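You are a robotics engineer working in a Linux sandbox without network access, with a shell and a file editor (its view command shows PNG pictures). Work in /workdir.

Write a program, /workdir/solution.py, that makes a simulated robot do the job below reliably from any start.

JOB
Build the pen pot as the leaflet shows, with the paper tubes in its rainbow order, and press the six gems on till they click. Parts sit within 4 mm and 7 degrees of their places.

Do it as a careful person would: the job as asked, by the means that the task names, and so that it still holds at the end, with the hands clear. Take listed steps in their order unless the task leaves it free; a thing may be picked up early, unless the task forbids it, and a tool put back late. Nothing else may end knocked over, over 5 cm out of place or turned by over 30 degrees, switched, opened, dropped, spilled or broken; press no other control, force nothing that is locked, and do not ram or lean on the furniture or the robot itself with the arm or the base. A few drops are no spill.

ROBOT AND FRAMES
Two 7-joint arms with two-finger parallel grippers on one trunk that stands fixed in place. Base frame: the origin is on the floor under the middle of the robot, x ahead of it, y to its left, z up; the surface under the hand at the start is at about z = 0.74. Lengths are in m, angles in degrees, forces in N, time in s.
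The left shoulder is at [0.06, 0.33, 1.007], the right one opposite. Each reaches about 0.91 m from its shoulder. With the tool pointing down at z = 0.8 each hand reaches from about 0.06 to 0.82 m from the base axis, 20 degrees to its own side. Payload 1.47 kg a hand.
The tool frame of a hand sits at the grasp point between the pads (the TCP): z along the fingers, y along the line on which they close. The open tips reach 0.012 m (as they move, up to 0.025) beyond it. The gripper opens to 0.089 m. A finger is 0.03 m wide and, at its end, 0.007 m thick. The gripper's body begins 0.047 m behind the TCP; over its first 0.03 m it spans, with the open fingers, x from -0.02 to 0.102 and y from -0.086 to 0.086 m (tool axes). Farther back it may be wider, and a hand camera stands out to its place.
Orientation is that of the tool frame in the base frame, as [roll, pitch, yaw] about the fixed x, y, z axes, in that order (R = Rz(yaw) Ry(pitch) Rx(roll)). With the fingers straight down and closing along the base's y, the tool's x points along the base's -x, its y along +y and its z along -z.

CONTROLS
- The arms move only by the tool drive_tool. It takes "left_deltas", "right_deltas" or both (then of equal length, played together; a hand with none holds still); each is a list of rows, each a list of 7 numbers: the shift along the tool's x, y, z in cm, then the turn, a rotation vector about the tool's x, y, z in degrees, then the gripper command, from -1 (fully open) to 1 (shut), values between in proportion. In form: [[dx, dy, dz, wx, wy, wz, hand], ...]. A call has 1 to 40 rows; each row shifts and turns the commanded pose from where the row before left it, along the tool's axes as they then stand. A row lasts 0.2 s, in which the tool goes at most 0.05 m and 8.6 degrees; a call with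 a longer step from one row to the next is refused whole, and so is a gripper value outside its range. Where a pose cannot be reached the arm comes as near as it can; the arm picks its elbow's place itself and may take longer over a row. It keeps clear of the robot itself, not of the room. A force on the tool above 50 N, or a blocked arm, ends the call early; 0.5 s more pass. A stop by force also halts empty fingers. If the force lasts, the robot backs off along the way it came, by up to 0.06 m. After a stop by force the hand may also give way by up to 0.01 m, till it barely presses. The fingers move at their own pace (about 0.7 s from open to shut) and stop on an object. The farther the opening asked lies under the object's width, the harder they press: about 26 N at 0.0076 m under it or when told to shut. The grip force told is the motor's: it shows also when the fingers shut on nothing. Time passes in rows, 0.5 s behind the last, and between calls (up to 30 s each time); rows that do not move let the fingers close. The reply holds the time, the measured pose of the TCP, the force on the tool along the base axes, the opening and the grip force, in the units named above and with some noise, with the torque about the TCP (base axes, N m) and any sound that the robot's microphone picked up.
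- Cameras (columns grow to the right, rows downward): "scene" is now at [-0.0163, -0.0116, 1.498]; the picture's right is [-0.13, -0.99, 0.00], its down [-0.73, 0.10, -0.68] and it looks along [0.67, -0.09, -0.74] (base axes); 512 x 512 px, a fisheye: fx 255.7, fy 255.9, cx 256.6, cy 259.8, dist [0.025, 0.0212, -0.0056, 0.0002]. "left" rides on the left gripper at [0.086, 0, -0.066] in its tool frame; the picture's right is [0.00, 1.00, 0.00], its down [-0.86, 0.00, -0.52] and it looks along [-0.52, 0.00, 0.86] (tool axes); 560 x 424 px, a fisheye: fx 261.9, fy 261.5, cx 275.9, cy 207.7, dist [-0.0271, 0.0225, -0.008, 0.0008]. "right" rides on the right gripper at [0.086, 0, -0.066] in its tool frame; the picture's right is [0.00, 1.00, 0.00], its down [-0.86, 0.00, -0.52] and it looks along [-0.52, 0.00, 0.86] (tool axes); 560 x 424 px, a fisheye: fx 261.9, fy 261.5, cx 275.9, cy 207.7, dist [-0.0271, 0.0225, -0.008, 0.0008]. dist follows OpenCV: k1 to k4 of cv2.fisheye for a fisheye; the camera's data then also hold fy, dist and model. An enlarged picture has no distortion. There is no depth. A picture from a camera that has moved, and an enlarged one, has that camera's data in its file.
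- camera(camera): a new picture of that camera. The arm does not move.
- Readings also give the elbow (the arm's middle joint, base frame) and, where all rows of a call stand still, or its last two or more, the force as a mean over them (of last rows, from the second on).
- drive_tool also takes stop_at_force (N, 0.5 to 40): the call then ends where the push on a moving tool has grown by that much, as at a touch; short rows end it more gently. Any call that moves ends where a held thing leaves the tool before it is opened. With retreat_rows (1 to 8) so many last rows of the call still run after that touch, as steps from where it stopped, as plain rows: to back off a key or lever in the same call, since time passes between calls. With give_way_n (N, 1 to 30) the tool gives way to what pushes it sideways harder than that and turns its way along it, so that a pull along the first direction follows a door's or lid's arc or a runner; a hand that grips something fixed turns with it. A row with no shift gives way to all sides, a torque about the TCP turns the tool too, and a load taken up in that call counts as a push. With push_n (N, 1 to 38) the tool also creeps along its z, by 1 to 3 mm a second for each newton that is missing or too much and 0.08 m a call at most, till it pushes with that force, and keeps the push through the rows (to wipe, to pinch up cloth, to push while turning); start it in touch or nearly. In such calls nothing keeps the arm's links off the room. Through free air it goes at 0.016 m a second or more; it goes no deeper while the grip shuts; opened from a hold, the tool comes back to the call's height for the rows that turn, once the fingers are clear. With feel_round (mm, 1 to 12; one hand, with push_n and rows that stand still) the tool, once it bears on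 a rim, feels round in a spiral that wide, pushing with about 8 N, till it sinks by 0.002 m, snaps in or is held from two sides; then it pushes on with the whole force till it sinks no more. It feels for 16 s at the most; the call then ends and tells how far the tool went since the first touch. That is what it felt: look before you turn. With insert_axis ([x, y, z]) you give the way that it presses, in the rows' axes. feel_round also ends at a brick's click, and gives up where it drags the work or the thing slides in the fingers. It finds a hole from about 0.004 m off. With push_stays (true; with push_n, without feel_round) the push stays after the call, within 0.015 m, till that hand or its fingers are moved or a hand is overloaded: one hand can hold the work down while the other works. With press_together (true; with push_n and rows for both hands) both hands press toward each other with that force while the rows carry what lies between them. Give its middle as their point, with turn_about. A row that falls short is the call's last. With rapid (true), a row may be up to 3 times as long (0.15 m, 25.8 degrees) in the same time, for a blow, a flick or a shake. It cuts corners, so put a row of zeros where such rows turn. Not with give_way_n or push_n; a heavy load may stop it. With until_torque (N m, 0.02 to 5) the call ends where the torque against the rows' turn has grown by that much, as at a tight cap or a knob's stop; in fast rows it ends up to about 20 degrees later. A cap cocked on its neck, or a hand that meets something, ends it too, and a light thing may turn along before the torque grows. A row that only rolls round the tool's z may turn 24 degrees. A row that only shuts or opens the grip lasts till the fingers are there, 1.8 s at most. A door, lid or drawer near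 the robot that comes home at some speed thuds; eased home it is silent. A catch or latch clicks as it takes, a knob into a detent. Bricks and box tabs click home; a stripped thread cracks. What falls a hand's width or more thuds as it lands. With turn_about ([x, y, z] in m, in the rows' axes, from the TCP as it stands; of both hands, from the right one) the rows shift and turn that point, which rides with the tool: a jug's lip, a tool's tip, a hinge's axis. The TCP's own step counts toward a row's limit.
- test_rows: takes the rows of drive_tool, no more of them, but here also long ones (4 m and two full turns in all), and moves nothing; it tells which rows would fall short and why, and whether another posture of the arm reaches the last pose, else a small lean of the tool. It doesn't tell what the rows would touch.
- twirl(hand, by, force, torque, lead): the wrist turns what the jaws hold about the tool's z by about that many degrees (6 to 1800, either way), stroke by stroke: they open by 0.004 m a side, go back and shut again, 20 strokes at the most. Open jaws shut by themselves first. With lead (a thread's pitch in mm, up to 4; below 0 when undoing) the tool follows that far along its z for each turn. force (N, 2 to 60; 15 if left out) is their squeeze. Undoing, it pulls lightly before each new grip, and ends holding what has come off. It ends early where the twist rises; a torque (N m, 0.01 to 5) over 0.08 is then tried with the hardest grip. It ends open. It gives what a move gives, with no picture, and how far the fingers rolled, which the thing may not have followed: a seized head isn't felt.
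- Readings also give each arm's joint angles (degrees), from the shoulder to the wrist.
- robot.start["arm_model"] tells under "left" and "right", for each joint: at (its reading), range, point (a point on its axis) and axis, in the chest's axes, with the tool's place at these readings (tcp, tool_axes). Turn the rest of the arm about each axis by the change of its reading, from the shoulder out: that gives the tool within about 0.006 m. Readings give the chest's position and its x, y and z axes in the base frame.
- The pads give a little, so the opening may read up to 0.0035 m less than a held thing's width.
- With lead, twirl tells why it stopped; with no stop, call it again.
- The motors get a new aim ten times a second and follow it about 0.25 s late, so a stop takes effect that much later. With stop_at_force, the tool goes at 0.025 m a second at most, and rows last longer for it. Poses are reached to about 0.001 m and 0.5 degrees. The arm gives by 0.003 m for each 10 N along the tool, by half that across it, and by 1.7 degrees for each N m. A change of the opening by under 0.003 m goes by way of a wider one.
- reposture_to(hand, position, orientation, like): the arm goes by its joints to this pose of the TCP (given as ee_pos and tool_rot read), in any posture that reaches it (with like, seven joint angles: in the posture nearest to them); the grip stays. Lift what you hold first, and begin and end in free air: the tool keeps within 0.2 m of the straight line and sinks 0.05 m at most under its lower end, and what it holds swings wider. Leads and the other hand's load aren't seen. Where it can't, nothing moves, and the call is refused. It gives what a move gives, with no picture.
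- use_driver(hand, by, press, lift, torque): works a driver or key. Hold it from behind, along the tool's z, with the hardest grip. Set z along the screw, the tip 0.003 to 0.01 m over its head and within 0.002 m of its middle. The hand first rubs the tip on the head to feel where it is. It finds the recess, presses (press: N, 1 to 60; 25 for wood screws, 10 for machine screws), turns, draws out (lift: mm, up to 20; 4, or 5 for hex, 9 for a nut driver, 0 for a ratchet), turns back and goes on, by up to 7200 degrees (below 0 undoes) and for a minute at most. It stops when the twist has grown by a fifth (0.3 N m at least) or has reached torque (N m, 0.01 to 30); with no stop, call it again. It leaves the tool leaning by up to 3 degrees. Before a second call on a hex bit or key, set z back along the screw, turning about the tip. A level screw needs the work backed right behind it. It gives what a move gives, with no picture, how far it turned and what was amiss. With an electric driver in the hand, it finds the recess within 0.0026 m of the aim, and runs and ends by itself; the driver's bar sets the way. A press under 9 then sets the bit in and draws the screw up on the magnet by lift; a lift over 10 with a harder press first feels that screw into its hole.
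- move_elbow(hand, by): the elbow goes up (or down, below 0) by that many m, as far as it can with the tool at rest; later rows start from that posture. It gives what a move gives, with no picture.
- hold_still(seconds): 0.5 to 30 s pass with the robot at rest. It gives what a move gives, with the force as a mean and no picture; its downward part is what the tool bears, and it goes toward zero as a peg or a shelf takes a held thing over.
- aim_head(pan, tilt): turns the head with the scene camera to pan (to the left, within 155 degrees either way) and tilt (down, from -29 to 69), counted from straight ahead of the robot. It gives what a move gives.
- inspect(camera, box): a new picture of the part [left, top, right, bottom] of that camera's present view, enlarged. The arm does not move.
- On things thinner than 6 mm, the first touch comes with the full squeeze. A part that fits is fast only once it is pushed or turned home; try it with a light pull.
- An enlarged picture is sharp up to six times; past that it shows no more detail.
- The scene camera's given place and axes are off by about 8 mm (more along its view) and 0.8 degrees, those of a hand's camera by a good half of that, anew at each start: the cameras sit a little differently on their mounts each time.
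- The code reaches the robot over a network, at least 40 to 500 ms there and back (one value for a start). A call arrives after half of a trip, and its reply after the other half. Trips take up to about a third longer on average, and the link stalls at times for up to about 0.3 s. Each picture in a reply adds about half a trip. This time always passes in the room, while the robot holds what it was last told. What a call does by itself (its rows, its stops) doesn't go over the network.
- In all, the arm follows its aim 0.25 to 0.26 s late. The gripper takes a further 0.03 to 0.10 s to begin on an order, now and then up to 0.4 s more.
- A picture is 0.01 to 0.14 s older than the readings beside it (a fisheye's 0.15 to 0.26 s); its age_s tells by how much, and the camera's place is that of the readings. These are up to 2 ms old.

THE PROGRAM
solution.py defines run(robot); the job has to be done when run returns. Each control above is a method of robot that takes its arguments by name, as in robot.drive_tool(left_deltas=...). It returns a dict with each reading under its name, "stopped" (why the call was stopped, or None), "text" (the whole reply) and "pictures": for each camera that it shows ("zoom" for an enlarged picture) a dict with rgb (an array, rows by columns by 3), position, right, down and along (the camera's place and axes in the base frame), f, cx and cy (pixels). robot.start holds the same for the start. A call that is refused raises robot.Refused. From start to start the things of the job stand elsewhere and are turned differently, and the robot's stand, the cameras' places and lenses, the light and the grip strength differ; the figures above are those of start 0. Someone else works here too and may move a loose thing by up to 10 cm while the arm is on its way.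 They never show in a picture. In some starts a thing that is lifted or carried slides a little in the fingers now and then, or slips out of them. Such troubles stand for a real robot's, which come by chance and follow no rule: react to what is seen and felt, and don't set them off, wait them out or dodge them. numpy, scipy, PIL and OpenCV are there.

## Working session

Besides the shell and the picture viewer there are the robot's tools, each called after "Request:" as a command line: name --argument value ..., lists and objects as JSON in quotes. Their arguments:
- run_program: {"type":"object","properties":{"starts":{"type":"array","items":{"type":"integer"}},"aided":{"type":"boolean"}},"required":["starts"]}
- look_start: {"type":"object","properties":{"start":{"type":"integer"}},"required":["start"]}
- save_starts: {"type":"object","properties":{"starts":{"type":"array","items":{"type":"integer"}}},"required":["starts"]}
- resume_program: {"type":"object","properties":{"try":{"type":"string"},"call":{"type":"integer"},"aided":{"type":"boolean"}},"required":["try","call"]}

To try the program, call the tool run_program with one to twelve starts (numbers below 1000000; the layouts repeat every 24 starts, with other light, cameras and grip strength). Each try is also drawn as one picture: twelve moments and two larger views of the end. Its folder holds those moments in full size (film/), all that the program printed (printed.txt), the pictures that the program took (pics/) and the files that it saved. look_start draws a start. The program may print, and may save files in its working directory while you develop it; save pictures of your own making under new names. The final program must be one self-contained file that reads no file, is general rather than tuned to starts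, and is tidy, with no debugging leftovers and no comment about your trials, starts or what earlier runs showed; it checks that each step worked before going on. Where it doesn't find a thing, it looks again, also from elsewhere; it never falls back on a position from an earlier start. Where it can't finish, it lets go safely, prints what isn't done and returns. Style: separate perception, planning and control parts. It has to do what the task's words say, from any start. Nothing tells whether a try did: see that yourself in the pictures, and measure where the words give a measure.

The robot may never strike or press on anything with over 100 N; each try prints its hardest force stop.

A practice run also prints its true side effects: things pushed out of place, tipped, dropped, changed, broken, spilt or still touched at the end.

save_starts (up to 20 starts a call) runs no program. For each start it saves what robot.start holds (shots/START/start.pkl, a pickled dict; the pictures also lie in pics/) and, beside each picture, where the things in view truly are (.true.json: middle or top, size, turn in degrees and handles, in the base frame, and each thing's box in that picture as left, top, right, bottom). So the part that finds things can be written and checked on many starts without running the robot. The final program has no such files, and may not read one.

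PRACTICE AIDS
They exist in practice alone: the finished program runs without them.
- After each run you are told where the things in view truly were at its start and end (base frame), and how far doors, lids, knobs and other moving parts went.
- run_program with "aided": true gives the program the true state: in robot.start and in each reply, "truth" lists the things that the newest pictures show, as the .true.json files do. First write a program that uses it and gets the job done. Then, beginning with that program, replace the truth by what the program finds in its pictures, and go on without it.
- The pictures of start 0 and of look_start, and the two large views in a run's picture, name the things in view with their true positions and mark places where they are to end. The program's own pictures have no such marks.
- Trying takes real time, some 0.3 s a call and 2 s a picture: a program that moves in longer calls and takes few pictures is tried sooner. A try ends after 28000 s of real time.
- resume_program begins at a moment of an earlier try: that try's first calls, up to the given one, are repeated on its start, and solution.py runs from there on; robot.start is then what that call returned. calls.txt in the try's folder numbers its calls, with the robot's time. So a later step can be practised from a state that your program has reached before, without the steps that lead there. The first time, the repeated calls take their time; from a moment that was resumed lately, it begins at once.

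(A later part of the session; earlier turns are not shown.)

View /workdir/v/b.png

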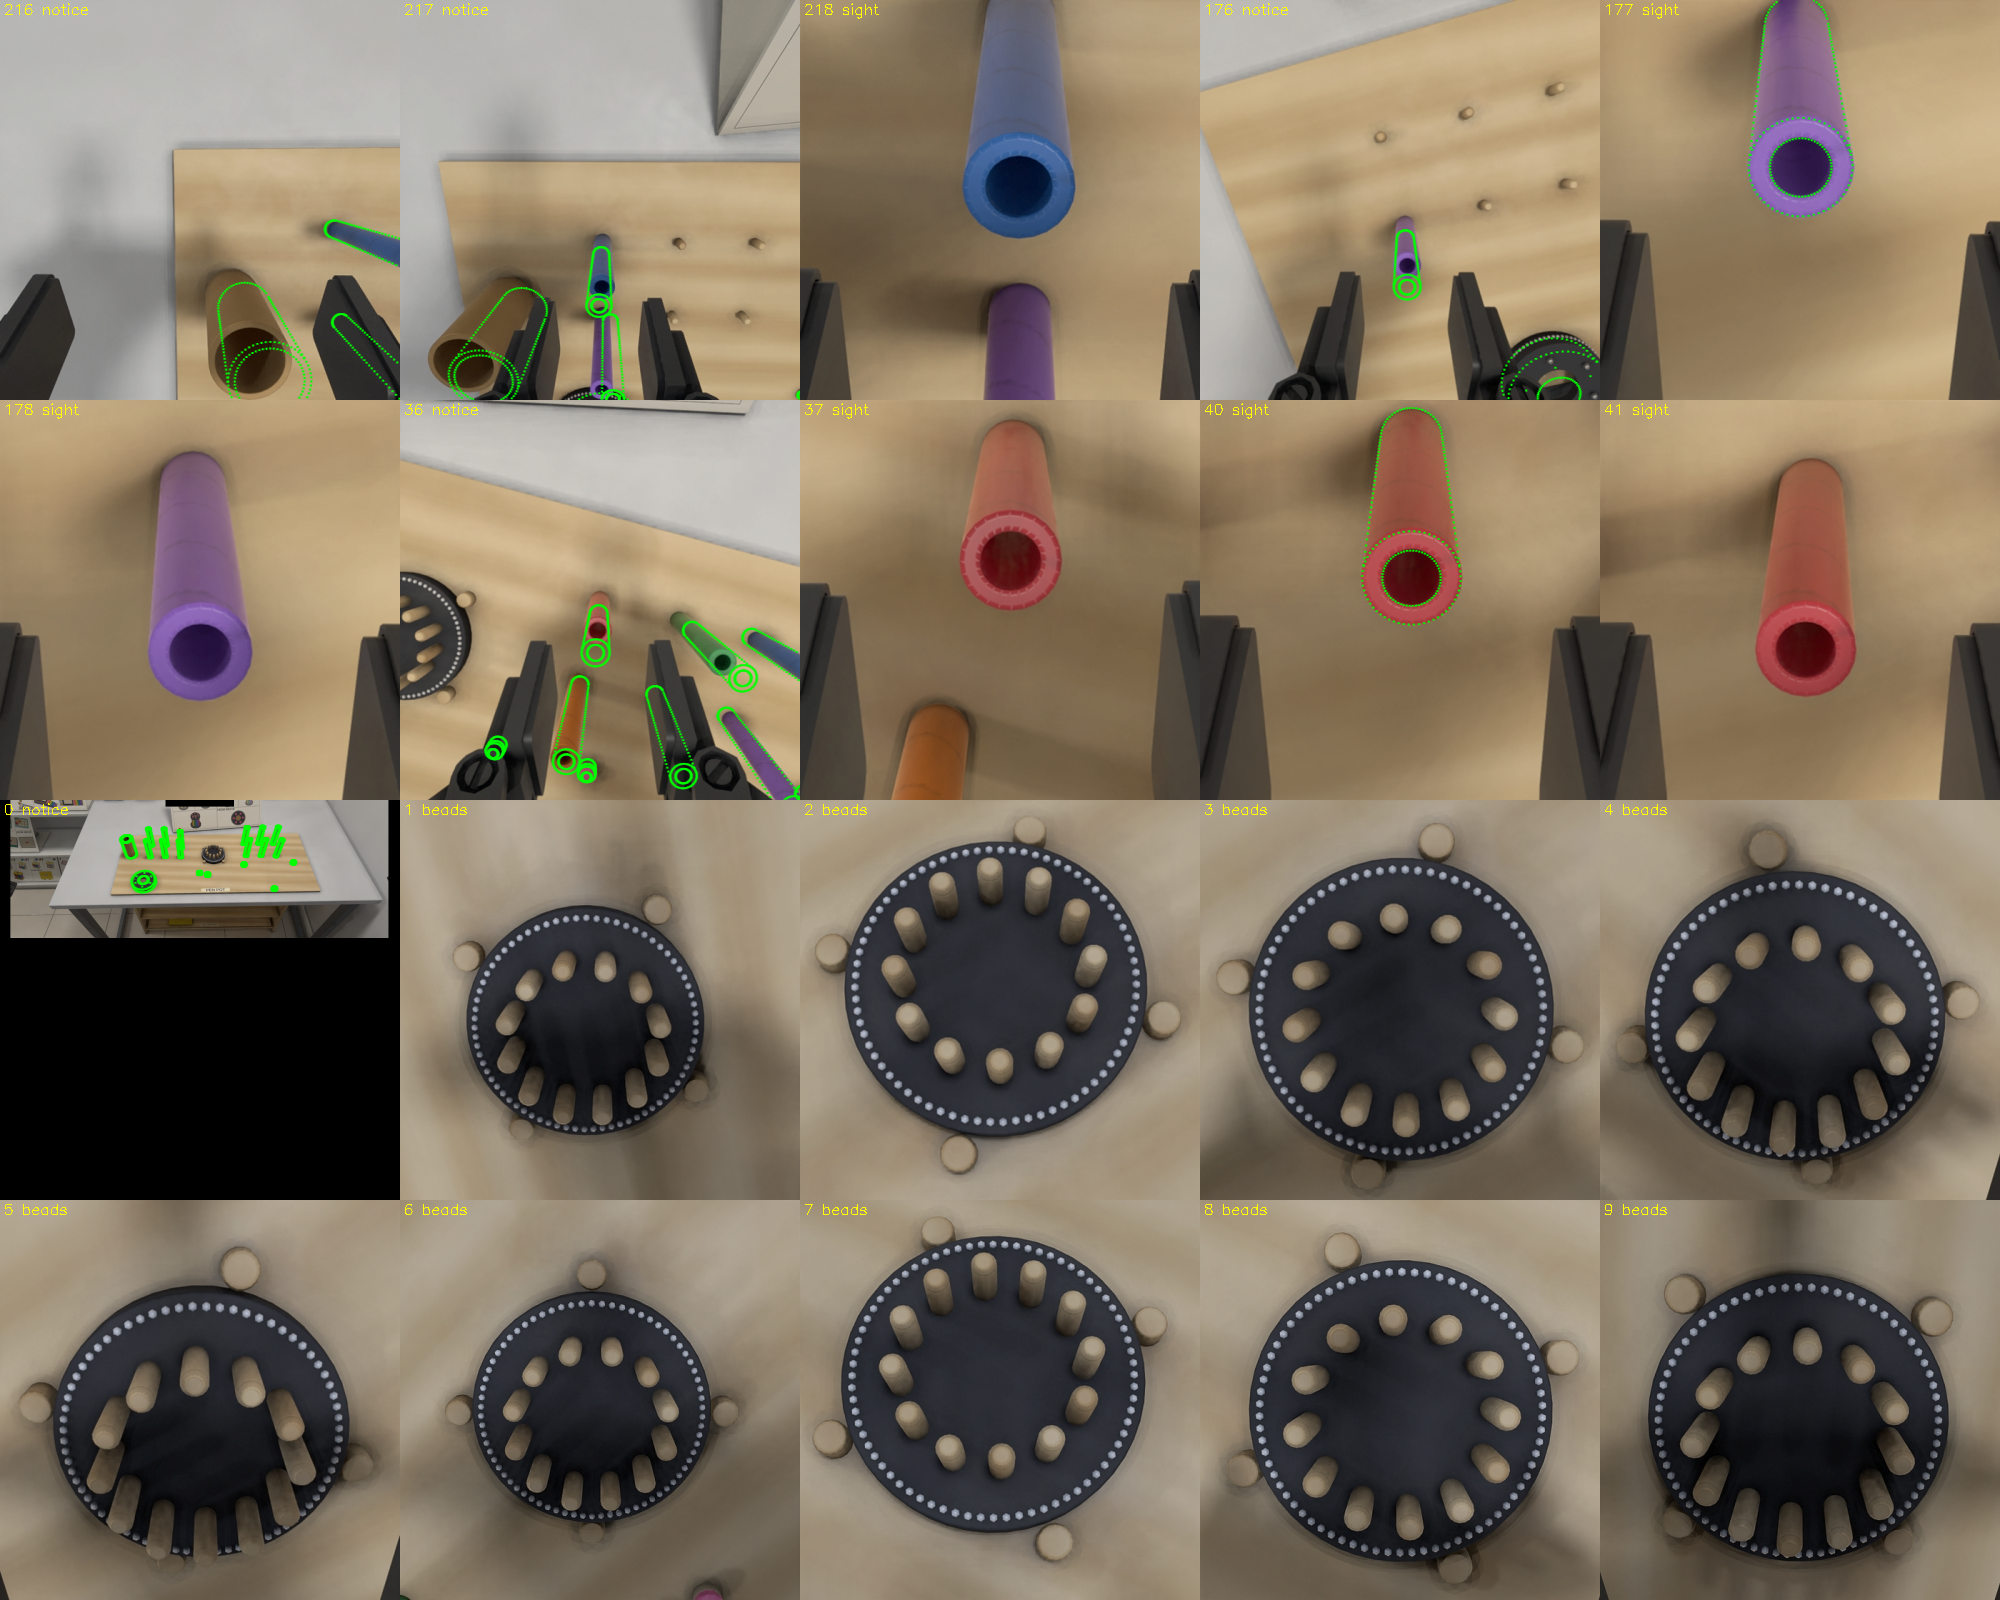

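```bash
cd /workdir && ls && wc -l src/* && cat build.sh && cat src/a_kit.py
```

```text
build.sh
cal1.py
cal_0.npy
cal_2.npy
dev.py
devlib.py
geo.py
kin.py
lib.py
mk.sh
mont.py
pics
q.py
runs
shots
showlog.py
solution.py
src
start0
sv.py
t1.py
t10.py
t11.py
t12.py
t13.py
t14.py
t2.py
t3.py
t4.py
t5.py
t6.py
t7.py
t8.py
t9.py
test_cal.py
test_close.py
test_held.py
test_plan.py
test_survey.py
tl.py
v
  218 src/a_kit.py
  613 src/b_perception.py
  396 src/c_planning.py
  154 src/d_control.py
  308 src/e_job.py
 1689 total
#!/bin/bash
# build.sh [extra dev files...] -> solution.py ; lib.py is the bare program
cd /workdir; cat src/[a-e]_*.py > lib.py; cat lib.py "$@" > solution.py
"""Build the pen pot: twelve paper tubes in rainbow order, the liner, the collar and six gems.

The head camera finds the parts, the hand cameras measure them. Every part is looked at before it is
gripped, again in the hand, and once more in its place. Lengths are in m and angles in degrees.

Sections: geometry, the kit, perception, planning, control, the job.
"""
import math
from dataclasses import dataclass, replace
from functools import cached_property, lru_cache
from itertools import product

import cv2
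import numpy as np
from scipy.spatial.transform import Rotation

# ======================================================================================================
# Geometry
# ======================================================================================================

AHEAD, LEFT, UP = np.eye(3)


def unit(v):
    return v / (np.linalg.norm(v, axis=-1, keepdims=True) + 1e-12)


def dot(a, b):
    return np.sum(a * b, axis=-1, keepdims=True)


def wrap(angle, period=360):
    return (angle + period / 2) % period - period / 2


def turn(axis, angle):
    return cv2.Rodrigues(np.radians(angle) * np.asarray(axis, float))[0]


def turn_between(R, S):
    """The rotation vector that takes orientation R to S, in R's own axes."""
    return Rotation.from_matrix(R.T @ S).as_rotvec(degrees=True)


def heading(v):
    return np.degrees(np.arctan2(v[..., 1], v[..., 0]))


def toward(angle):
    a = np.radians(angle)
    return np.stack([np.cos(a), np.sin(a), np.zeros_like(a)], -1)


def apart(a, b):
    """Distance as seen from above."""
    return np.linalg.norm((a - b)[..., :2], axis=-1)


def ring(radius, height=0.0, count=48):
    return radius * toward(np.arange(count) * 360 / count) + height * UP


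def angle_between(a, b):
    return math.degrees(math.acos(np.clip(unit(a) @ unit(b), -1, 1)))


def tipped_to(axis):
    """The least rotation that takes the vertical to this axis."""
    return turn(toward(heading(axis) + 90), angle_between(axis, UP))


class Pose:
    """A place and an orientation; called with points, it maps them out of its own frame."""

    def __init__(self, p=(0, 0, 0), R=np.eye(3)):
        self.p, self.R = np.array(p, float), np.array(R, float)

    def __call__(self, points):
        return np.asarray(points, float) @ self.R.T + self.p

    def __matmul__(self, other):
        return Pose(self(other.p), self.R @ other.R)

    def inverse(self):
        return Pose(-self.p @ self.R, self.R.T)

    def shifted(self, by):
        return Pose(self.p + by, self.R)

    def nudged(self, step, axes=np.eye(3), pivot=None):
        """Shifted by step[:3] along the axes and turned by step[3:] about them."""
        pivot = self.p if pivot is None else pivot
        spin = turn(axes @ step[3:], 1)
        return Pose(pivot + spin @ (self.p - pivot) + axes @ step[:3], spin @ self.R)

    @property
    def axis(self):
        return self.R[:, 2]

    @property
    def tilt(self):
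        return angle_between(self.axis, UP)


# ======================================================================================================
# The kit
# ======================================================================================================

@dataclass(frozen=True)
class Kind:
    """A round part. Its frame has the origin in the middle of its foot and z along its axis."""
    name: str
    radius: float
    height: float
    bore: float
    profile: tuple  # (radius, height) of the circles that bound its outside, from the foot up

    @cached_property
    def hull(self):
        return np.vstack([ring(r, h, 24) for r, h in ((self.profile[0][0], 0), *self.profile[1:])])

    @cached_property
    def shell(self):
        """Points all over its wall and top."""
        wall = [(self.radius, h) for h in np.linspace(0, self.height, 2 + int(self.height / 0.012))]
        top = [(r, self.height) for r in np.arange(self.bore, self.radius - 0.004, 0.008)]
        return np.vstack([ring(r, h, 6 + int(r / 0.0015)) for r, h in wall + top])


CUP_HEIGHT = 0.006  # a gem is a pink stone on a metal cup
TUBE = Kind("tube", 0.007, 0.095, 0.00415, ((0.007, 0), (0.007, 0.095)))
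LINER = Kind("liner", 0.0215, 0.094, 0.018, ((0.0215, 0.003), (0.0215, 0.094)))
COLLAR = Kind("collar", 0.04375, 0.019, 0.0184, ((0.04375, 0), (0.04375, 0.019)))
GEM = Kind("gem", 0.007, 0.012, 0.0, ((0.007, 0), (0.007, CUP_HEIGHT), (0.007, 0.009), (0.0039, 0.012)))
STORE_PEG = Kind("peg", 0.0035, 0.020, 0.0, ((0.0035, 0), (0.0035, 0.020)))

RAINBOW = ("red", "orange", "yellow", "green", "blue", "purple")
FIRST_PEG = -90  # the leaflet starts with red on the right and goes anticlockwise; a stud lines up with it
STEPS = [(TUBE, colour) for colour in RAINBOW * 2] + [(LINER, "brown"), (COLLAR, "black")] + [(GEM, "pink")] * 6

# Heights are above the mat; dowels hold the base in its place on it.
MAT_THICKNESS, MAT_BOUNDS = 0.008, np.array([(-0.19, -0.40), (0.13, 0.40)])
BASE_RADIUS, BASE_HEIGHT = 0.050, 0.012
BEAD_CIRCLE, BEAD_HEIGHT, BEAD_COUNT = 0.046, 0.0134, 72
PEG_CIRCLE, PEG_HEIGHT = 0.0296, 0.036
RING_HEIGHT = BASE_HEIGHT + TUBE.height
COLLAR_SEAT = RING_HEIGHT - 0.011
STUD_CIRCLE, STUD_HEIGHT = 0.0315, 0.0045
POT_HEIGHT = COLLAR_SEAT + COLLAR.height + GEM.height
STUDS = ring(STUD_CIRCLE, COLLAR.height, 6)
STUD_GLINTS = STUDS + 0.003 * UP
BASE_SHELL = np.vstack([ring(BASE_RADIUS, BASE_HEIGHT), ring(PEG_CIRCLE + 0.004, PEG_HEIGHT),
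                        *(dowel + ring(0.005, 0.009, 8) for dowel in ring(0.056, 0, 8)[1::2])])


@dataclass(eq=False)
class Part:
    kind: Kind
    colour: str
    pose: Pose
    score: float = 0.0  # how well the picture bears it out, 0 to 1

    @property
    def middle(self):
        return self.pose((0, 0, self.kind.height / 2))

    @property
    def top(self):
        return self.pose((0, 0, self.kind.height))

    @property
    def hull(self):
        return self.pose(self.kind.hull)

    @property
    def lowest(self):
        return self.hull[:, 2].min()

    @property
    def stands(self):
        return self.pose.tilt < 20

    def at(self, pose):
        return replace(self, pose=pose)

    def __str__(self):
        return f"{self.colour} tube" if self.kind is TUBE else self.kind.name


def part_about(kind, colour, middle, axis, score=0.0):
    return Part(kind, colour, Pose(middle - axis * kind.height / 2, tipped_to(axis)), score)


def rest_height(kind, axis):
    """How high the middle of such a part lies over a flat floor, with its axis pointing this way."""
    return -part_about(kind, "", np.zeros(3), axis).lowest


@dataclass
class Leaflet:
    """The leaning board behind the work. Its frame lies at its foot, with x into it and y along it."""
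    foot: Pose
    half_width: float
    SLOPE, HEIGHT = math.tan(math.radians(26)), 0.28

    def clearance(self, points):
        x, y, z = np.moveaxis(self.foot.inverse()(points), -1, 0)
        before = (z * self.SLOPE - x) / math.hypot(1, self.SLOPE)
        return np.maximum(np.maximum(before, np.abs(y) - self.half_width), z - self.HEIGHT)

    @property
    def corners(self):
        return self.foot([(z * self.SLOPE, y * self.half_width, z) for y in (-1, 1) for z in (0.01, self.HEIGHT)])


class Trouble(Exception):
    """A step did not work."""
```

```bash
cd /workdir && cat src/b_perception.py
```

```text
# ======================================================================================================
# Perception
# ======================================================================================================

MAT_RGB = np.array([178.0, 150.0, 108.0])  # pictures are balanced so that the mat has this colour
HUES = {  # hue, its half range, least and most saturation
    "red": (358, 13, 0.50, 2), "orange": (22, 7, 0.58, 2), "yellow": (50, 9, 0.55, 2),
    "green": (135, 40, 0.30, 2), "blue": (213, 25, 0.35, 2), "purple": (270, 25, 0.25, 2),
    "pink": (328, 18, 0.40, 2), "brown": (30, 8, 0.51, 2), "cream": (42, 25, 0.09, 0.28),
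}
LYING = toward(np.arange(0, 180, 5.0))


def ramp(x, middle, width):
    return np.clip((x - middle) / width + 0.5, 0, 1)


def blurred(image, sigma):
    return cv2.GaussianBlur(image, (0, 0), sigma)


def sample(image, pixels, outside=0.0):
    """The image's values at an array of sub-pixel places."""
    flat = pixels.reshape(-1, 2).astype(np.float32)
    block = np.vstack([flat, np.zeros((-len(flat) % 1024, 2), np.float32)]).reshape(-1, 1024, 2)
    values = cv2.remap(image, block, None, cv2.INTER_LINEAR, borderValue=(outside,) * 4)
    return values.reshape(-1, *image.shape[2:])[:len(flat)].reshape(pixels.shape[:-1] + image.shape[2:])


def covers(polygon, pixel):
    return cv2.pointPolygonTest(polygon, tuple(pixel), False) >= 0


class View:
    """An undistorted picture and the pose of the camera that took it."""

    def __init__(self, rgb, camera, focal, centre, tool=None):
        self.rgb, self.camera, self.focal, self.centre = rgb, camera, focal, np.array(centre, float)
        self.tool = tool
        self.screens = []
        self._shares = {}

    def project(self, points):
        local = (np.asarray(points) - self.camera.p) @ self.camera.R
        return self.centre + self.focal * local[..., :2] / np.maximum(local[..., 2:], 1e-3)

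    def on_level(self, pixels, z):
        flat = (np.asarray(pixels) - self.centre) / self.focal
        rays = np.concatenate([flat, np.ones_like(flat[..., :1])], -1) @ self.camera.R.T
        return self.camera.p + rays * (z - self.camera.p[2]) / np.minimum(rays[..., 2:], -1e-3)

    def scale(self, point):
        """Pixels a metre at this point."""
        return self.focal / max((point - self.camera.p) @ self.camera.axis, 1e-3)

    def shows(self, pixels):
        return np.all((pixels >= 0) & (pixels <= np.array(self.rgb.shape[1::-1]) - 1), axis=-1)

    def tinted(self, gains):
        return View(self.rgb * np.float32(gains), self.camera, self.focal, self.centre, self.tool)

    def silhouette(self, points):
        return cv2.convexHull(np.round(self.project(points)).clip(-30000, 30000).astype(np.int32))

    def without(self, things):
        """The view with these sets of points painted over in grey."""
        view = self.tinted(1)
        view.screens = [self.silhouette(points) for points in things]
        for screen in view.screens:
            cv2.fillConvexPoly(view.rgb, screen, (128, 128, 128))
        return view

    def has_in_sight(self, part, others):
        """Whether the part lies in the picture, with neither a screen nor one of the others before it."""
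        distance = np.linalg.norm(part.top - self.camera.p)
        screens = self.screens + [self.silhouette(other.hull) for other in others
                                  if other is not part and np.linalg.norm(other.top - self.camera.p) < distance]
        pixels = self.project(part.hull[::3])
        hidden = [any(covers(screen, pixel) for screen in screens) for pixel in pixels]
        return self.shows(pixels).all() and np.mean(hidden) < 0.2

    @cached_property
    def hsv(self):
        return cv2.split(cv2.cvtColor(blurred(self.rgb, 0.8), cv2.COLOR_RGB2HSV))

    @cached_property
    def redness(self):
        return np.log((self.rgb[..., 0] + 12) / (self.rgb[..., 1] + 12))

    def share(self, colour):
        """How far each pixel has this colour, 0 to 1."""
        if colour not in self._shares:
            hue, saturation, value = self.hsv
            if colour == "black":
                share = ramp(-value, -85, 30) * ramp(-saturation * value, -22, 10)
            else:
                middle, spread, least, most = HUES[colour]
                share = (ramp(-np.abs(wrap(hue - middle)), -spread, spread / 2) * ramp(saturation, least, 0.08)
                         * ramp(-saturation, -most, 0.08) * ramp(saturation * value, 12, 8))
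            self._shares[colour] = share.astype(np.float32)
        return self._shares[colour]

    def spots(self, colour, spacing):
        """Pixels of this colour, on a grid."""
        step = max(1, int(spacing))
        return np.argwhere(self.share(colour)[::step, ::step] > 0.4)[:, ::-1] * float(step)


def fisheye_pixels(lens, camera, points):
    """Where the points lie in the plain picture of a camera with this lens."""
    local = camera.inverse()(points)
    off_axis = np.hypot(local[:, 0], local[:, 1]) + 1e-9
    angle = np.arctan2(off_axis, local[:, 2])
    radius = angle * np.polyval([*lens["dist"][::-1], 1], angle ** 2)
    return local[:, :2] * (radius / off_axis)[:, None] * (lens["f"], lens["fy"]) + (lens["cx"], lens["cy"])


def stitch(views, corners, focal):
    """One picture from several enlargements of the same camera, just wide enough for the corners."""
    pixels = View(None, views[0].camera, focal, (0, 0)).project(corners)
    centre, size = -pixels.min(0), np.ptp(pixels, axis=0).astype(int)
    whole = np.zeros((size[1], size[0], 3), np.float32)
    for view in sorted(views, key=lambda v: v.focal):
        k = focal / view.focal
        warp = np.column_stack([k * np.eye(2), centre - k * view.centre])
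        cv2.warpAffine(view.rgb, warp, tuple(map(int, size)), whole, borderMode=cv2.BORDER_TRANSPARENT)
    return View(whole, views[0].camera, focal, centre)


def white_balance(view, base):
    """Gains that give the mat round the base its standard colour."""
    pixels = view.project(base + np.vstack([ring(r, 0, 90) for r in (0.065, 0.075, 0.085)]))
    colours = sample(view.rgb, pixels[view.shows(pixels)])
    brightness = colours.sum(axis=1)
    return (MAT_RGB / np.median(colours[brightness >= np.median(brightness)], axis=0)).astype(np.float32)


# ---------------------------------------------- Finding -----------------------------------------------

def best_of(scores, places, least, spacing, count=8):
    """Indices of the highest scores that keep their distance from each other."""
    chosen, scores = [], scores.copy()
    while len(chosen) < count and len(scores) and scores.max() > least:
        chosen.append(int(scores.argmax()))
        scores[apart(places, places[chosen[-1]]) < spacing] = -1
    return chosen


def find_discs(view, level, inside, outside):
    """Places on a level where the picture is black at the offsets inside and not at those outside.

    Returns (score, place), the best first.
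    """
    black = view.share("black")
    scale = view.scale(view.on_level(np.array(black.shape[::-1]) / 2, level))
    spots = view.spots("black", 0.008 * scale)
    cells = np.round(view.on_level(spots, level)[:, None, :2] / 0.008 + ring(4, 0, 8)[:, :2]).reshape(-1, 2)
    cells = np.unique(cells[np.abs(cells).max(axis=1) < 150], axis=0)
    if not len(cells):
        return []

    def contrast(places):
        return (sample(black, view.project(places[:, None] + inside)).mean(axis=1)
                - sample(black, view.project(places[:, None] + outside), 0.5).mean(axis=1))

    places = np.column_stack([cells * 0.008, np.full(len(cells), level)])
    fine = np.mgrid[-6:7, -6:7, :1].reshape(3, -1).T * 0.001
    found = []
    for i in best_of(contrast(places), places, 0.1, 0.04):
        scores = contrast(places[i] + fine)
        found.append((float(scores.max()), places[i] + fine[scores >= scores.max() - 0.02].mean(axis=0)))
    return sorted(found, key=lambda f: -f[0])


def find_base(view, mat):
    """The middle of the base at mat level: a black disc with a ring of pale pegs; None if not seen."""
    inside = np.vstack([ring(0.041, 0, 24), ring(0.006, 0, 6), ring(0.0485, 0, 24)])
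    pegs = ring(PEG_CIRCLE, PEG_HEIGHT - BASE_HEIGHT - 0.006, 60)
    rated = []
    for score, place in find_discs(view, mat + BASE_HEIGHT, inside, ring(0.059, -0.004, 32)):
        middle = sample(view.share("black"), view.project(place + ring(0.004, 0, 8))).mean()
        pale = 1 - sample(view.share("black"), view.project(place + pegs), 1.0).mean()
        if score > 0.35 and middle > 0.3 and pale > 0.25:
            rated.append((score, place - BASE_HEIGHT * UP))
    return rated[0][1] if rated else None


def find_collars(view, mat):
    inside = np.vstack([ring(0.023, 0, 16), ring(0.031, 0, 20), ring(0.040, 0, 32)])
    outside = np.vstack([ring(0.054, -0.009, 32), ring(0.008, -0.004, 8), ring(0.003, -0.004, 3)])
    return [Part(COLLAR, "black", Pose(place - COLLAR.height * UP), score)
            for score, place in find_discs(view, mat + COLLAR.height, inside, outside) if score > 0.4]


def rod_contrast(view, kind, colour, middles, axes):
    """How much better the colour fills the outline of each cylinder than the band round it."""
    sight = unit(middles - view.camera.p)
    side = unit(np.cross(axes, sight))
    along = np.cross(sight, side)
    bulge = np.cross(axes, side)
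    bulge *= np.sign(dot(bulge, along))
    half, r, gap = axes * kind.height / 2, kind.radius, 0.003
    inside = [half * s + side * r * t for s in np.linspace(-1, 1, 7) for t in (-0.5, 0, 0.5)]
    inside += [(half + bulge * r * 0.6) * s for s in (-1, -1, 1, 1)]
    flanks = [half * s + side * (r + gap) * t for s in np.linspace(-0.9, 0.9, 5) for t in (-1, 1)]
    ends = [(half + bulge * r + along * gap * t) * s for s in (-1, 1) for t in (0.7, 2)]

    def mean(offsets):
        return sample(view.share(colour), view.project(middles + np.array(offsets))).mean(axis=0)

    return mean(inside) - 0.7 * mean(flanks) - 0.3 * mean(ends)


def find_rods(view, kind, colour, mat, axes):
    """Tubes or liners of this colour that rest on the mat with their axis along one of those given."""
    scale = view.scale(view.on_level(np.array(view.rgb.shape[1::-1]) / 2, mat + kind.height / 2))
    spots = view.spots(colour, max(0.002, kind.radius / 6) * scale)
    if not len(spots):
        return []
    middles, directions = [], []
    for axis in axes:
        places = view.on_level(spots, mat + rest_height(kind, axis))
        spine = places + np.multiply.outer(np.linspace(-0.45, 0.45, 5), axis * kind.height)[:, None]
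        places = places[sample(view.share(colour), view.project(spine)).mean(axis=0) > 0.5]
        middles.append(places)
        directions.append(np.tile(axis, (len(places), 1)))
    middles, directions = np.vstack(middles), np.vstack(directions)
    if not len(middles):
        return []
    scores = np.concatenate([rod_contrast(view, kind, colour, middles[i:i + 20000], directions[i:i + 20000])
                             for i in range(0, len(middles), 20000)])
    return [part_about(kind, colour, middles[i], directions[i], float(scores[i]))
            for i in best_of(scores, middles, 0.35, 2 * kind.radius)]


def find_gems(view, mat):
    """Pink patches, taken for standing gems and rated by how near their size is to a gem's."""
    _, _, stats, centres = cv2.connectedComponentsWithStats((view.share("pink") > 0.5).astype(np.uint8))
    gems = []
    for area, centre in zip(stats[1:, cv2.CC_STAT_AREA], centres[1:]):
        place = view.on_level(centre, mat + 0.008)
        size = area / (2.7 * (GEM.radius * view.scale(place)) ** 2)
        if 0.04 < size < 4:
            gems.append(Part(GEM, "pink", Pose(place - 0.008 * UP), min(size, 1.0)))
    return sorted(gems, key=lambda gem: -gem.score)


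def distinct(view, parts):
    """The parts, best first, without those that only explain the same patch of the picture again."""
    kept, outlines = [], []
    for part in sorted(parts, key=lambda p: -p.score):
        spine = view.project(np.linspace(part.pose.p, part.top, 9))
        if np.mean([any(covers(polygon, pixel) for polygon in outlines) for pixel in spine]) < 0.4:
            kept.append(part)
            outlines.append(view.silhouette(part.hull))
    return kept


def find_parts(view, kind, colour, mat):
    """Likely places of such parts, the best first; good to a few millimetres."""
    if kind is GEM:
        return find_gems(view, mat)
    if kind is COLLAR:
        return find_collars(view, mat)
    lying = [replace(rod, score=rod.score - 0.2) for rod in find_rods(view, kind, colour, mat, LYING)]
    return distinct(view, find_rods(view, kind, colour, mat, [UP]) + lying)


def find_leaflet(view, base):
    """The leaflet, from the lower edge of the cream patch behind the base; None if not seen."""
    cell = 0.002
    grid = np.moveaxis(np.mgrid[0.08:0.45:cell, -0.5:0.5:cell, :1], 0, -1)[:, :, 0] + base - MAT_THICKNESS * UP
    cream = (blurred(sample(view.share("cream"), view.project(grid)), 1) > 0.5).astype(np.uint8)
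    cream = cv2.morphologyEx(cream, cv2.MORPH_OPEN, np.ones((5, 5), np.uint8))
    count, labels, stats, _ = cv2.connectedComponentsWithStats(cream)
    large = [i for i in range(1, count) if stats[i, cv2.CC_STAT_AREA] * cell ** 2 > 0.004]
    if not large:
        return None
    hull = cv2.approxPolyDP(cv2.convexHull(cv2.findNonZero(np.isin(labels, large).astype(np.uint8))), 3, True)
    corners = grid[hull[:, 0, 1], hull[:, 0, 0]]
    edges = [(a, b) for a, b in zip(corners, np.roll(corners, 1, axis=0))
             if 0.3 < abs(a[1] - b[1]) < 0.6 and abs(a[0] - b[0]) < 0.5 * abs(a[1] - b[1])]
    if not edges:
        return None
    a, b = min(edges, key=lambda edge: edge[0][0] + edge[1][0])
    facing = turn(UP, wrap(heading(a - b) - 90, 180))
    return Leaflet(Pose((a + b) / 2 - 0.005 * facing[:, 0], facing), apart(a, b) / 2 + 0.015)


# --------------------------------------------- Measuring ----------------------------------------------

def robust_fit(misfit, x, trust=1.0, rounds=4):
    """Least squares that lets outliers go; misfits and unknowns both come in units of their spread."""
    for _ in range(rounds):
        errors = misfit(x)
        slopes = np.column_stack([(misfit(x + step) - errors) / 1e-4 for step in 1e-4 * np.eye(len(x))])
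        step = np.zeros(len(x))
        for _ in range(5):
            weighted = slopes.T * trust / (1 + (errors + slopes @ step) ** 2)
            step = -np.linalg.solve(weighted @ slopes + np.eye(len(x)), weighted @ errors + x)
        x = x + step
    return x


def glints(view, size, point):
    """Pixels of the pale grey dots, of about this size, that lie on black: beads and studs."""
    sigma = 0.28 * size * view.scale(point)
    grey = np.minimum(view.rgb.min(axis=2), 130)
    peak = blurred(grey, sigma) - blurred(grey, 2.8 * sigma)
    window = np.ones((2 * int(1.5 * sigma) + 1,) * 2, np.uint8)
    _, saturation, _ = view.hsv
< truncated lines 313-315 >
...ns, rows]).astype(float)
    if len(pixels):
        for step in np.eye(2):
            before, here, after = (sample(peak, pixels + k * step) for k in (-1, 0, 1))
            pixels += np.outer(np.clip(0.5 * (before - after) / (before - 2 * here + after - 1e-9), -1, 1), step)
    return pixels


def find_beads(view, near):
    """Pixels of the beads round the base's rim, and the middle of their circle."""
    pixels = glints(view, 0.003, near)
    places = view.on_level(pixels, near[2] + BEAD_HEIGHT)
    trials = near + np.mgrid[-20:21, -20:21, :1].reshape(3, -1).T * 0.0015
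    distances = apart(trials[:, None], places[None])
    radii = BEAD_CIRCLE * np.linspace(0.94, 1.06, 7)
    hits = np.abs(distances - radii[:, None, None]) < 0.0016
    radius, trial = np.unravel_index(hits.sum(axis=2).argmax(), hits.shape[:2])
    return pixels[hits[radius, trial]], trials[trial]


def peg_phase(view, base):
    """Direction of the pegs, within their spacing, from the pale dots they make on the black base."""
    angles = np.arange(360.0)
    tips = view.project(base + PEG_CIRCLE * toward(angles) + (PEG_HEIGHT - 0.002) * UP)
    return np.sum(sample(view.hsv[2], tips) * np.exp(12j * np.radians(angles)))


def calibrate(shots, mounts, base):
    """Fit the hand cameras' mounts and the base's pose to the beads.

    shots holds (side, view, bead pixels). Returns the mounts, the pose and the typical misfit.
    """
    sides = sorted(mounts)
    spread = np.r_[np.tile([0.006] * 3 + [0.8] * 3, len(sides)), 0.02, 0.02, 0.005, 2.0]
    phase = np.degrees(np.angle(sum(peg_phase(view, find_beads(view, base)[1]) for _, view, _ in shots))) / 12

    def unpack(x):
        step = x * spread
        fitted = {side: mounts[side].nudged(step[6 * i:6 * i + 6]) for i, side in enumerate(sides)}
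        return fitted, base + step[-4:-1], phase + step[-1]

    def misfit(x, by_angle=True):
        fitted, middle, angle = unpack(x)
        errors = []
        for side, view, pixels in shots:
            seen = View(None, view.tool @ fitted[side], view.focal, view.centre)
            places = seen.on_level(pixels, middle[2] + BEAD_HEIGHT) - middle
            errors.append(np.hypot(places[:, 0], places[:, 1]) - BEAD_CIRCLE)
            if by_angle:
                errors.append(BEAD_CIRCLE * np.radians(wrap(heading(places) - angle, 360 / BEAD_COUNT)))
        return np.concatenate(errors)

    x = np.zeros(len(spread))
    for noise in (0.01, 0.002, 0.0005):
        x = robust_fit(lambda x: misfit(x, False) / noise, x, (noise / 0.0005) ** 2 * 0.1)
    x = robust_fit(lambda x: misfit(x) / 0.0005, x, 0.1, 6)
    fitted, middle, angle = unpack(x)
    return fitted, Pose(middle, turn(UP, angle)), np.median(np.abs(misfit(x)))


def outline(view, part):
    """Points of the part, in its own frame, where the view should show an edge, and the edges' normals."""
    kind, pose = part.kind, part.pose
    eye = pose.inverse()(view.camera.p)
    off_axis = math.hypot(eye[0], eye[1]) + 1e-9
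    outward = ring(1.0, 0, 60)
    profile = np.array([(kind.bore, kind.profile[0][1]), *kind.profile, (kind.bore, kind.height)])
    faces = unit(np.diff(profile, axis=0)[:, ::-1] * (1, -1))
    facing = [(n[0] * (outward @ eye - r) + n[1] * (eye[2] - h)) / np.linalg.norm(eye - h * UP)
              for n, (r, h) in zip(faces, profile)]
    points, tangents = [], []
    for i, (r, h) in enumerate(profile):
        seen = np.max(facing[max(i - 1, 0):i + 1], axis=0) > (0.3 if r == kind.bore else 0.0)
        if r:
            points.append(r * outward[seen] + h * UP)
            tangents.append(np.cross(UP, outward[seen]))
    for n, (r0, h0), (r1, h1) in zip(faces[1:-1], profile[1:], profile[2:]):
        grazing = (r0 - n[1] / n[0] * (eye[2] - h0)) / off_axis
        for side in (-1, 1) if abs(grazing) < 0.9 else ():
            way = toward(heading(eye) + side * math.degrees(math.acos(grazing)))
            count = min(30, round(6 * (h1 - h0) / kind.radius)) + 2
            points.append(np.linspace(r0 * way + h0 * UP, r1 * way + h1 * UP, count)[1:-1])
            tangents.append(np.tile(unit((r1 - r0) * way + (h1 - h0) * UP), (count - 2, 1)))
    points, tangents = np.vstack(points), np.vstack(tangents)
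    pixels = view.project(pose(points))
    normals = unit(view.project(pose(points + 1e-4 * tangents)) - pixels)[:, ::-1] * (1, -1)
    return points[view.shows(pixels)], normals[view.shows(pixels)]


def edge_image(view, part):
    """The picture in which the part's edges stand out best, scaled so that a clear edge is a step of 1."""
    image = np.sqrt(view.rgb) / 1.5
    if part.kind is GEM:
        image = np.dstack([image, 5 * view.redness.clip(0.05, 0.6)])
    return blurred(image.astype(np.float32), 1.0)


def edge_strength(image, pixels, normals):
    step = sample(image, pixels + 1.5 * normals, np.nan) - sample(image, pixels - 1.5 * normals, np.nan)
    return np.nan_to_num(np.linalg.norm(step, axis=-1))


def nearest_edges(image, pixels, normals, span):
    """For each point, the way along its normal to the clearest edge near it, and that edge's strength."""
    ways = np.arange(-math.ceil(span) - 1, math.ceil(span) + 1.1, 0.5)
    strength = edge_strength(image, pixels[:, None] + ways[:, None] * normals[:, None], normals[:, None])
    crest = (strength[:, 1:-1] >= strength[:, :-2]) & (strength[:, 1:-1] > strength[:, 2:])
    best = (np.sqrt(strength[:, 1:-1]) * crest * np.exp(-0.5 * (ways[1:-1] / span) ** 2)).argmax(axis=1)
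    rows = np.arange(len(best))
    before, here, after = (strength[rows, best + k] for k in range(3))
    fine = np.clip(0.5 * (before - after) / (before - 2 * here + after - 1e-9), -1, 1)
    return ways[best + 1] + 0.5 * fine, here * crest[rows, best]


def edge_support(view, image, part):
    """The share of the part's outline along which the picture has an edge."""
    points, normals = outline(view, part)
    if len(points) < 20:
        return 0.0
    tolerance = 0.7 + 0.0003 * view.scale(part.middle)
    ways, strength = nearest_edges(image, view.project(part.pose(points)), normals, 2 * tolerance)
    return float(np.mean(ramp(strength, 0.3, 0.3) * (np.abs(ways) < tolerance)))


def shift_onto_edges(view, image, part, steps):
    """The part after that one of the shifts which lays its outline on the most edges."""
    points, normals = outline(view, part)
    if len(points) < 20:
        return part
    pixels = view.project(part.pose(points) + steps[:, None])
    scores = np.sqrt(np.minimum(edge_strength(image, pixels, normals), 2)).mean(axis=1)
    return part.at(part.pose.shifted(steps[scores.argmax()]))


def studs_seen(view, collar):
    """Which of the collar's studs show near their places, and their pixels."""
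    pixels = glints(view, 0.005, collar.top)
    if not len(pixels):
        return np.zeros(0, int), pixels
    distances = np.linalg.norm(view.project(collar.pose(STUD_GLINTS))[:, None] - pixels, axis=-1)
    seen = np.flatnonzero(distances.min(axis=1) < 0.003 * view.scale(collar.top))
    return seen, pixels[distances.argmin(axis=1)[seen]]


def turned_to_studs(view, collar):
    """The collar turned about its axis until its studs lie on those in the picture."""
    local = collar.pose.inverse()(view.on_level(glints(view, 0.005, collar.top), collar.top[2] + 0.003))
    local = local[np.abs(np.hypot(local[:, 0], local[:, 1]) - STUD_CIRCLE) < 0.004]
    if not len(local):
        return collar
    offsets = wrap(heading(local)[:, None] - heading(local), 60)
    leader = (np.abs(offsets) < 6).sum(axis=0).argmax()
    angle = wrap(heading(local[leader]) + np.median(offsets[np.abs(offsets[:, leader]) < 6, leader]), 60)
    return collar.at(collar.pose @ Pose(R=turn(UP, angle)))


def fit_outline(view, image, part, play, axes=np.eye(3), pivot=None, prior=None):
    """Fit the part's pose to the picture. It may leave the prior by about play: three shifts, three turns."""
    prior = prior or part.pose
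    pivot = prior((0, 0, part.kind.height / 2)) if pivot is None else pivot
    play = np.maximum(play, 1e-6)
    spin = part.pose.R @ prior.R.T
    x = np.r_[(part.pose.p - pivot - spin @ (prior.p - pivot)) @ axes, turn_between(np.eye(3), spin) @ axes] / play
    scale = view.scale(part.middle)
    studs, stud_pixels = studs_seen(view, part) if part.kind is COLLAR else (np.zeros(0, int), np.zeros((0, 2)))
    for span in (0.0012, 0.0009, 0.0006, 0.0004, 0.0004):
        points, normals = outline(view, part)
        if len(points) < 20:
            break
        pixels = view.project(part.pose(points))
        ways, strength = nearest_edges(image, pixels, normals, 1 + span * scale)
        edges = pixels + ways[:, None] * normals
        trust = np.r_[0.2 * ramp(strength, 0.3, 0.4), np.ones(2 * len(studs))]

        def misfit(x):
            pose = prior.nudged(x * play, axes, pivot)
            return np.r_[dot(view.project(pose(points)) - edges, normals)[:, 0],
                         (view.project(pose(STUD_GLINTS[studs])) - stud_pixels).ravel()] / (0.5 + 0.2 * span * scale)

        x = robust_fit(misfit, x, trust, 2)
        part = part.at(prior.nudged(x * play, axes, pivot))
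    return replace(part, score=edge_support(view, image, part))


def flat_steps(span, count, axes=np.eye(3)[:2]):
    """Shifts on a square grid in the plane of two axes."""
    return np.mgrid[-count:count + 1, -count:count + 1].reshape(2, -1).T * (span / count) @ axes


def measure_at(view, guess, play, span=0.004):
    """The part that lies within about span of the guess, seen from above."""
    image = edge_image(view, guess)
    part = shift_onto_edges(view, image, guess, flat_steps(span, round(span / 0.0004)))
    if part.kind is COLLAR:
        part = turned_to_studs(view, part)
    return fit_outline(view, image, part, play)


def shows_colour(view, part):
    """Whether the part's top has its colour in the picture."""
    kind = part.kind
    face = ring((kind.radius + kind.bore) / 2, kind.height, 24)
    return sample(view.share(part.colour), view.project(part.pose(face))).mean() > 0.25


def pink_patches(view, gem):
    """Where this gem would show pink, and where the picture shows pink near it."""
    def painted(points):
        return cv2.fillConvexPoly(np.zeros(view.rgb.shape[:2], np.uint8), view.silhouette(gem.pose(points)), 1)

    circles = [ring(r, h, 24) for r, h in GEM.profile]
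    pink = painted(np.vstack(circles[1:]))
    if gem.pose.inverse()(view.camera.p)[2] < CUP_HEIGHT:
        pink &= 1 - painted(np.vstack(circles[:2]))
    return pink, (view.redness > 0.36) & painted(1.6 * GEM.hull - 0.003 * UP)


def pink_overlap(view, gem):
    expected, seen = pink_patches(view, gem)
    return np.count_nonzero(expected & seen) / max(np.count_nonzero(expected | seen), 1)


def onto_pink(view, gem):
    """The gem moved, at its level, until the pink it would show is centred on the pink that is there."""
    for _ in range(3):
        moments = [cv2.moments(patch, True) for patch in pink_patches(view, gem)]
        if not all(m["m00"] for m in moments):
            break
        expected, seen = (view.on_level(np.array([m["m10"], m["m01"]]) / m["m00"], gem.middle[2]) for m in moments)
        gem = gem.at(gem.pose.shifted(seen - expected))
    return replace(gem, score=pink_overlap(view, gem))


def gem_attitudes(view, gem, mat):
    """The likeliest ways in which a gem may lie to show the pink patch at which this one was found."""
    pixel = view.project(gem.pose.p + 0.008 * UP)

    def laid(axis, floor):
        stone = view.on_level(pixel, floor + rest_height(GEM, axis) + 0.002 * axis[2])
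        return onto_pink(view, part_about(GEM, "pink", stone - 0.002 * axis, axis))

    floors = (mat, mat - MAT_THICKNESS)
    standing = max((laid(UP, floor) for floor in floors), key=lambda way: way.score)
    if standing.score > 0.9:
        return [standing]
    on_side = toward(np.arange(0, 360, 15.0))
    toppled = [laid(axis, floor) for axis in np.vstack([on_side, unit(on_side - UP), -UP]) for floor in floors]
    return [standing] + sorted(toppled, key=lambda way: -way.score)[:5]


def measure_loose(view, guess, mat):
    """The guess made exact, and set on the mat or the table where it rests on one of them."""
    lean = 5 if guess.kind is COLLAR else 2
    spin = 10 if guess.kind is COLLAR or not guess.stands else 0
    part = measure_at(view, guess, [0.01, 0.01, 0.006, lean, lean, spin], 0.0012 if guess.kind is GEM else 0.004)
    level = min(mat, mat - MAT_THICKNESS, key=lambda z: abs(z - part.lowest))
    if part.lowest > mat + 0.006:
        return part
    ray = part.middle - view.camera.p
    part = part.at(part.pose.shifted(ray * (level - part.lowest) / ray[2]))
    if part.kind is not TUBE and part.pose.tilt < 2.5:
        part, lean = part.at(Pose(part.pose.p, tipped_to(part.pose.axis).T @ part.pose.R)), 0
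        part = part.at(part.pose.shifted((level - part.lowest) * UP))
    return fit_outline(view, edge_image(view, part), part, [0.01, 0.01, 0.001 * (lean > 2), lean, lean, spin])


def sight(view, like, mat, within):
    """The part of this kind and colour that lies nearest to where it was thought to be, or None."""
    kind, colour = like.kind, like.colour
    if kind in (TUBE, LINER):
        groups = [find_rods(view, kind, colour, mat, axes) for axes in ([UP], LYING)]
    else:
        groups = [[part for part in find_parts(view, kind, colour, mat) if part.score > 0.1]]
    guesses = []
    for group in groups:
        near = [part for part in group if apart(part.middle, like.middle) < within]
        guesses += sorted(near, key=lambda part: apart(part.middle, like.middle) / 0.1 - part.score)[:1]
    if kind is GEM and guesses:
        guesses = gem_attitudes(view, guesses[0], mat)
    parts = [measure_loose(view, guess, mat) for guess in guesses]
    if kind is GEM:
        parts = [replace(part, score=(part.score + pink_overlap(view, part)) / 2) for part in parts]
    return max((part for part in parts if part.score > 0.4), key=lambda part: part.score, default=None)



def measure_held(view, part, pivot):
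    """A part between the fingers. It may have slid along the pads, or turned about the pivot between them."""
    axes, image = view.tool.R, edge_image(view, part)
    spin = 2 if part.kind is COLLAR else 0.3
    firm = fit_outline(view, image, part, [0.001, 0.0005, 0.0003, spin, max(spin, 0.7), spin], axes, pivot)
    angles = np.linspace(-1, 1, 13) * (30 if part.kind is GEM else 9)
    steps = flat_steps(0.008, 10, axes.T[::2])
    trials = [shift_onto_edges(view, image, part.at(part.pose.nudged(np.r_[0, 0, 0, 0, angle, 0], axes, pivot)), steps)
              for angle in angles]
    trials.sort(key=lambda trial: -edge_support(view, image, trial))
    slid = max((fit_outline(view, image, trial, [0.005, 0.0005, 0.005, spin, 10, spin], axes, pivot, part.pose)
                for trial in trials[:3]), key=lambda trial: trial.score)
    return slid if slid.score > firm.score + 0.06 else firm
```

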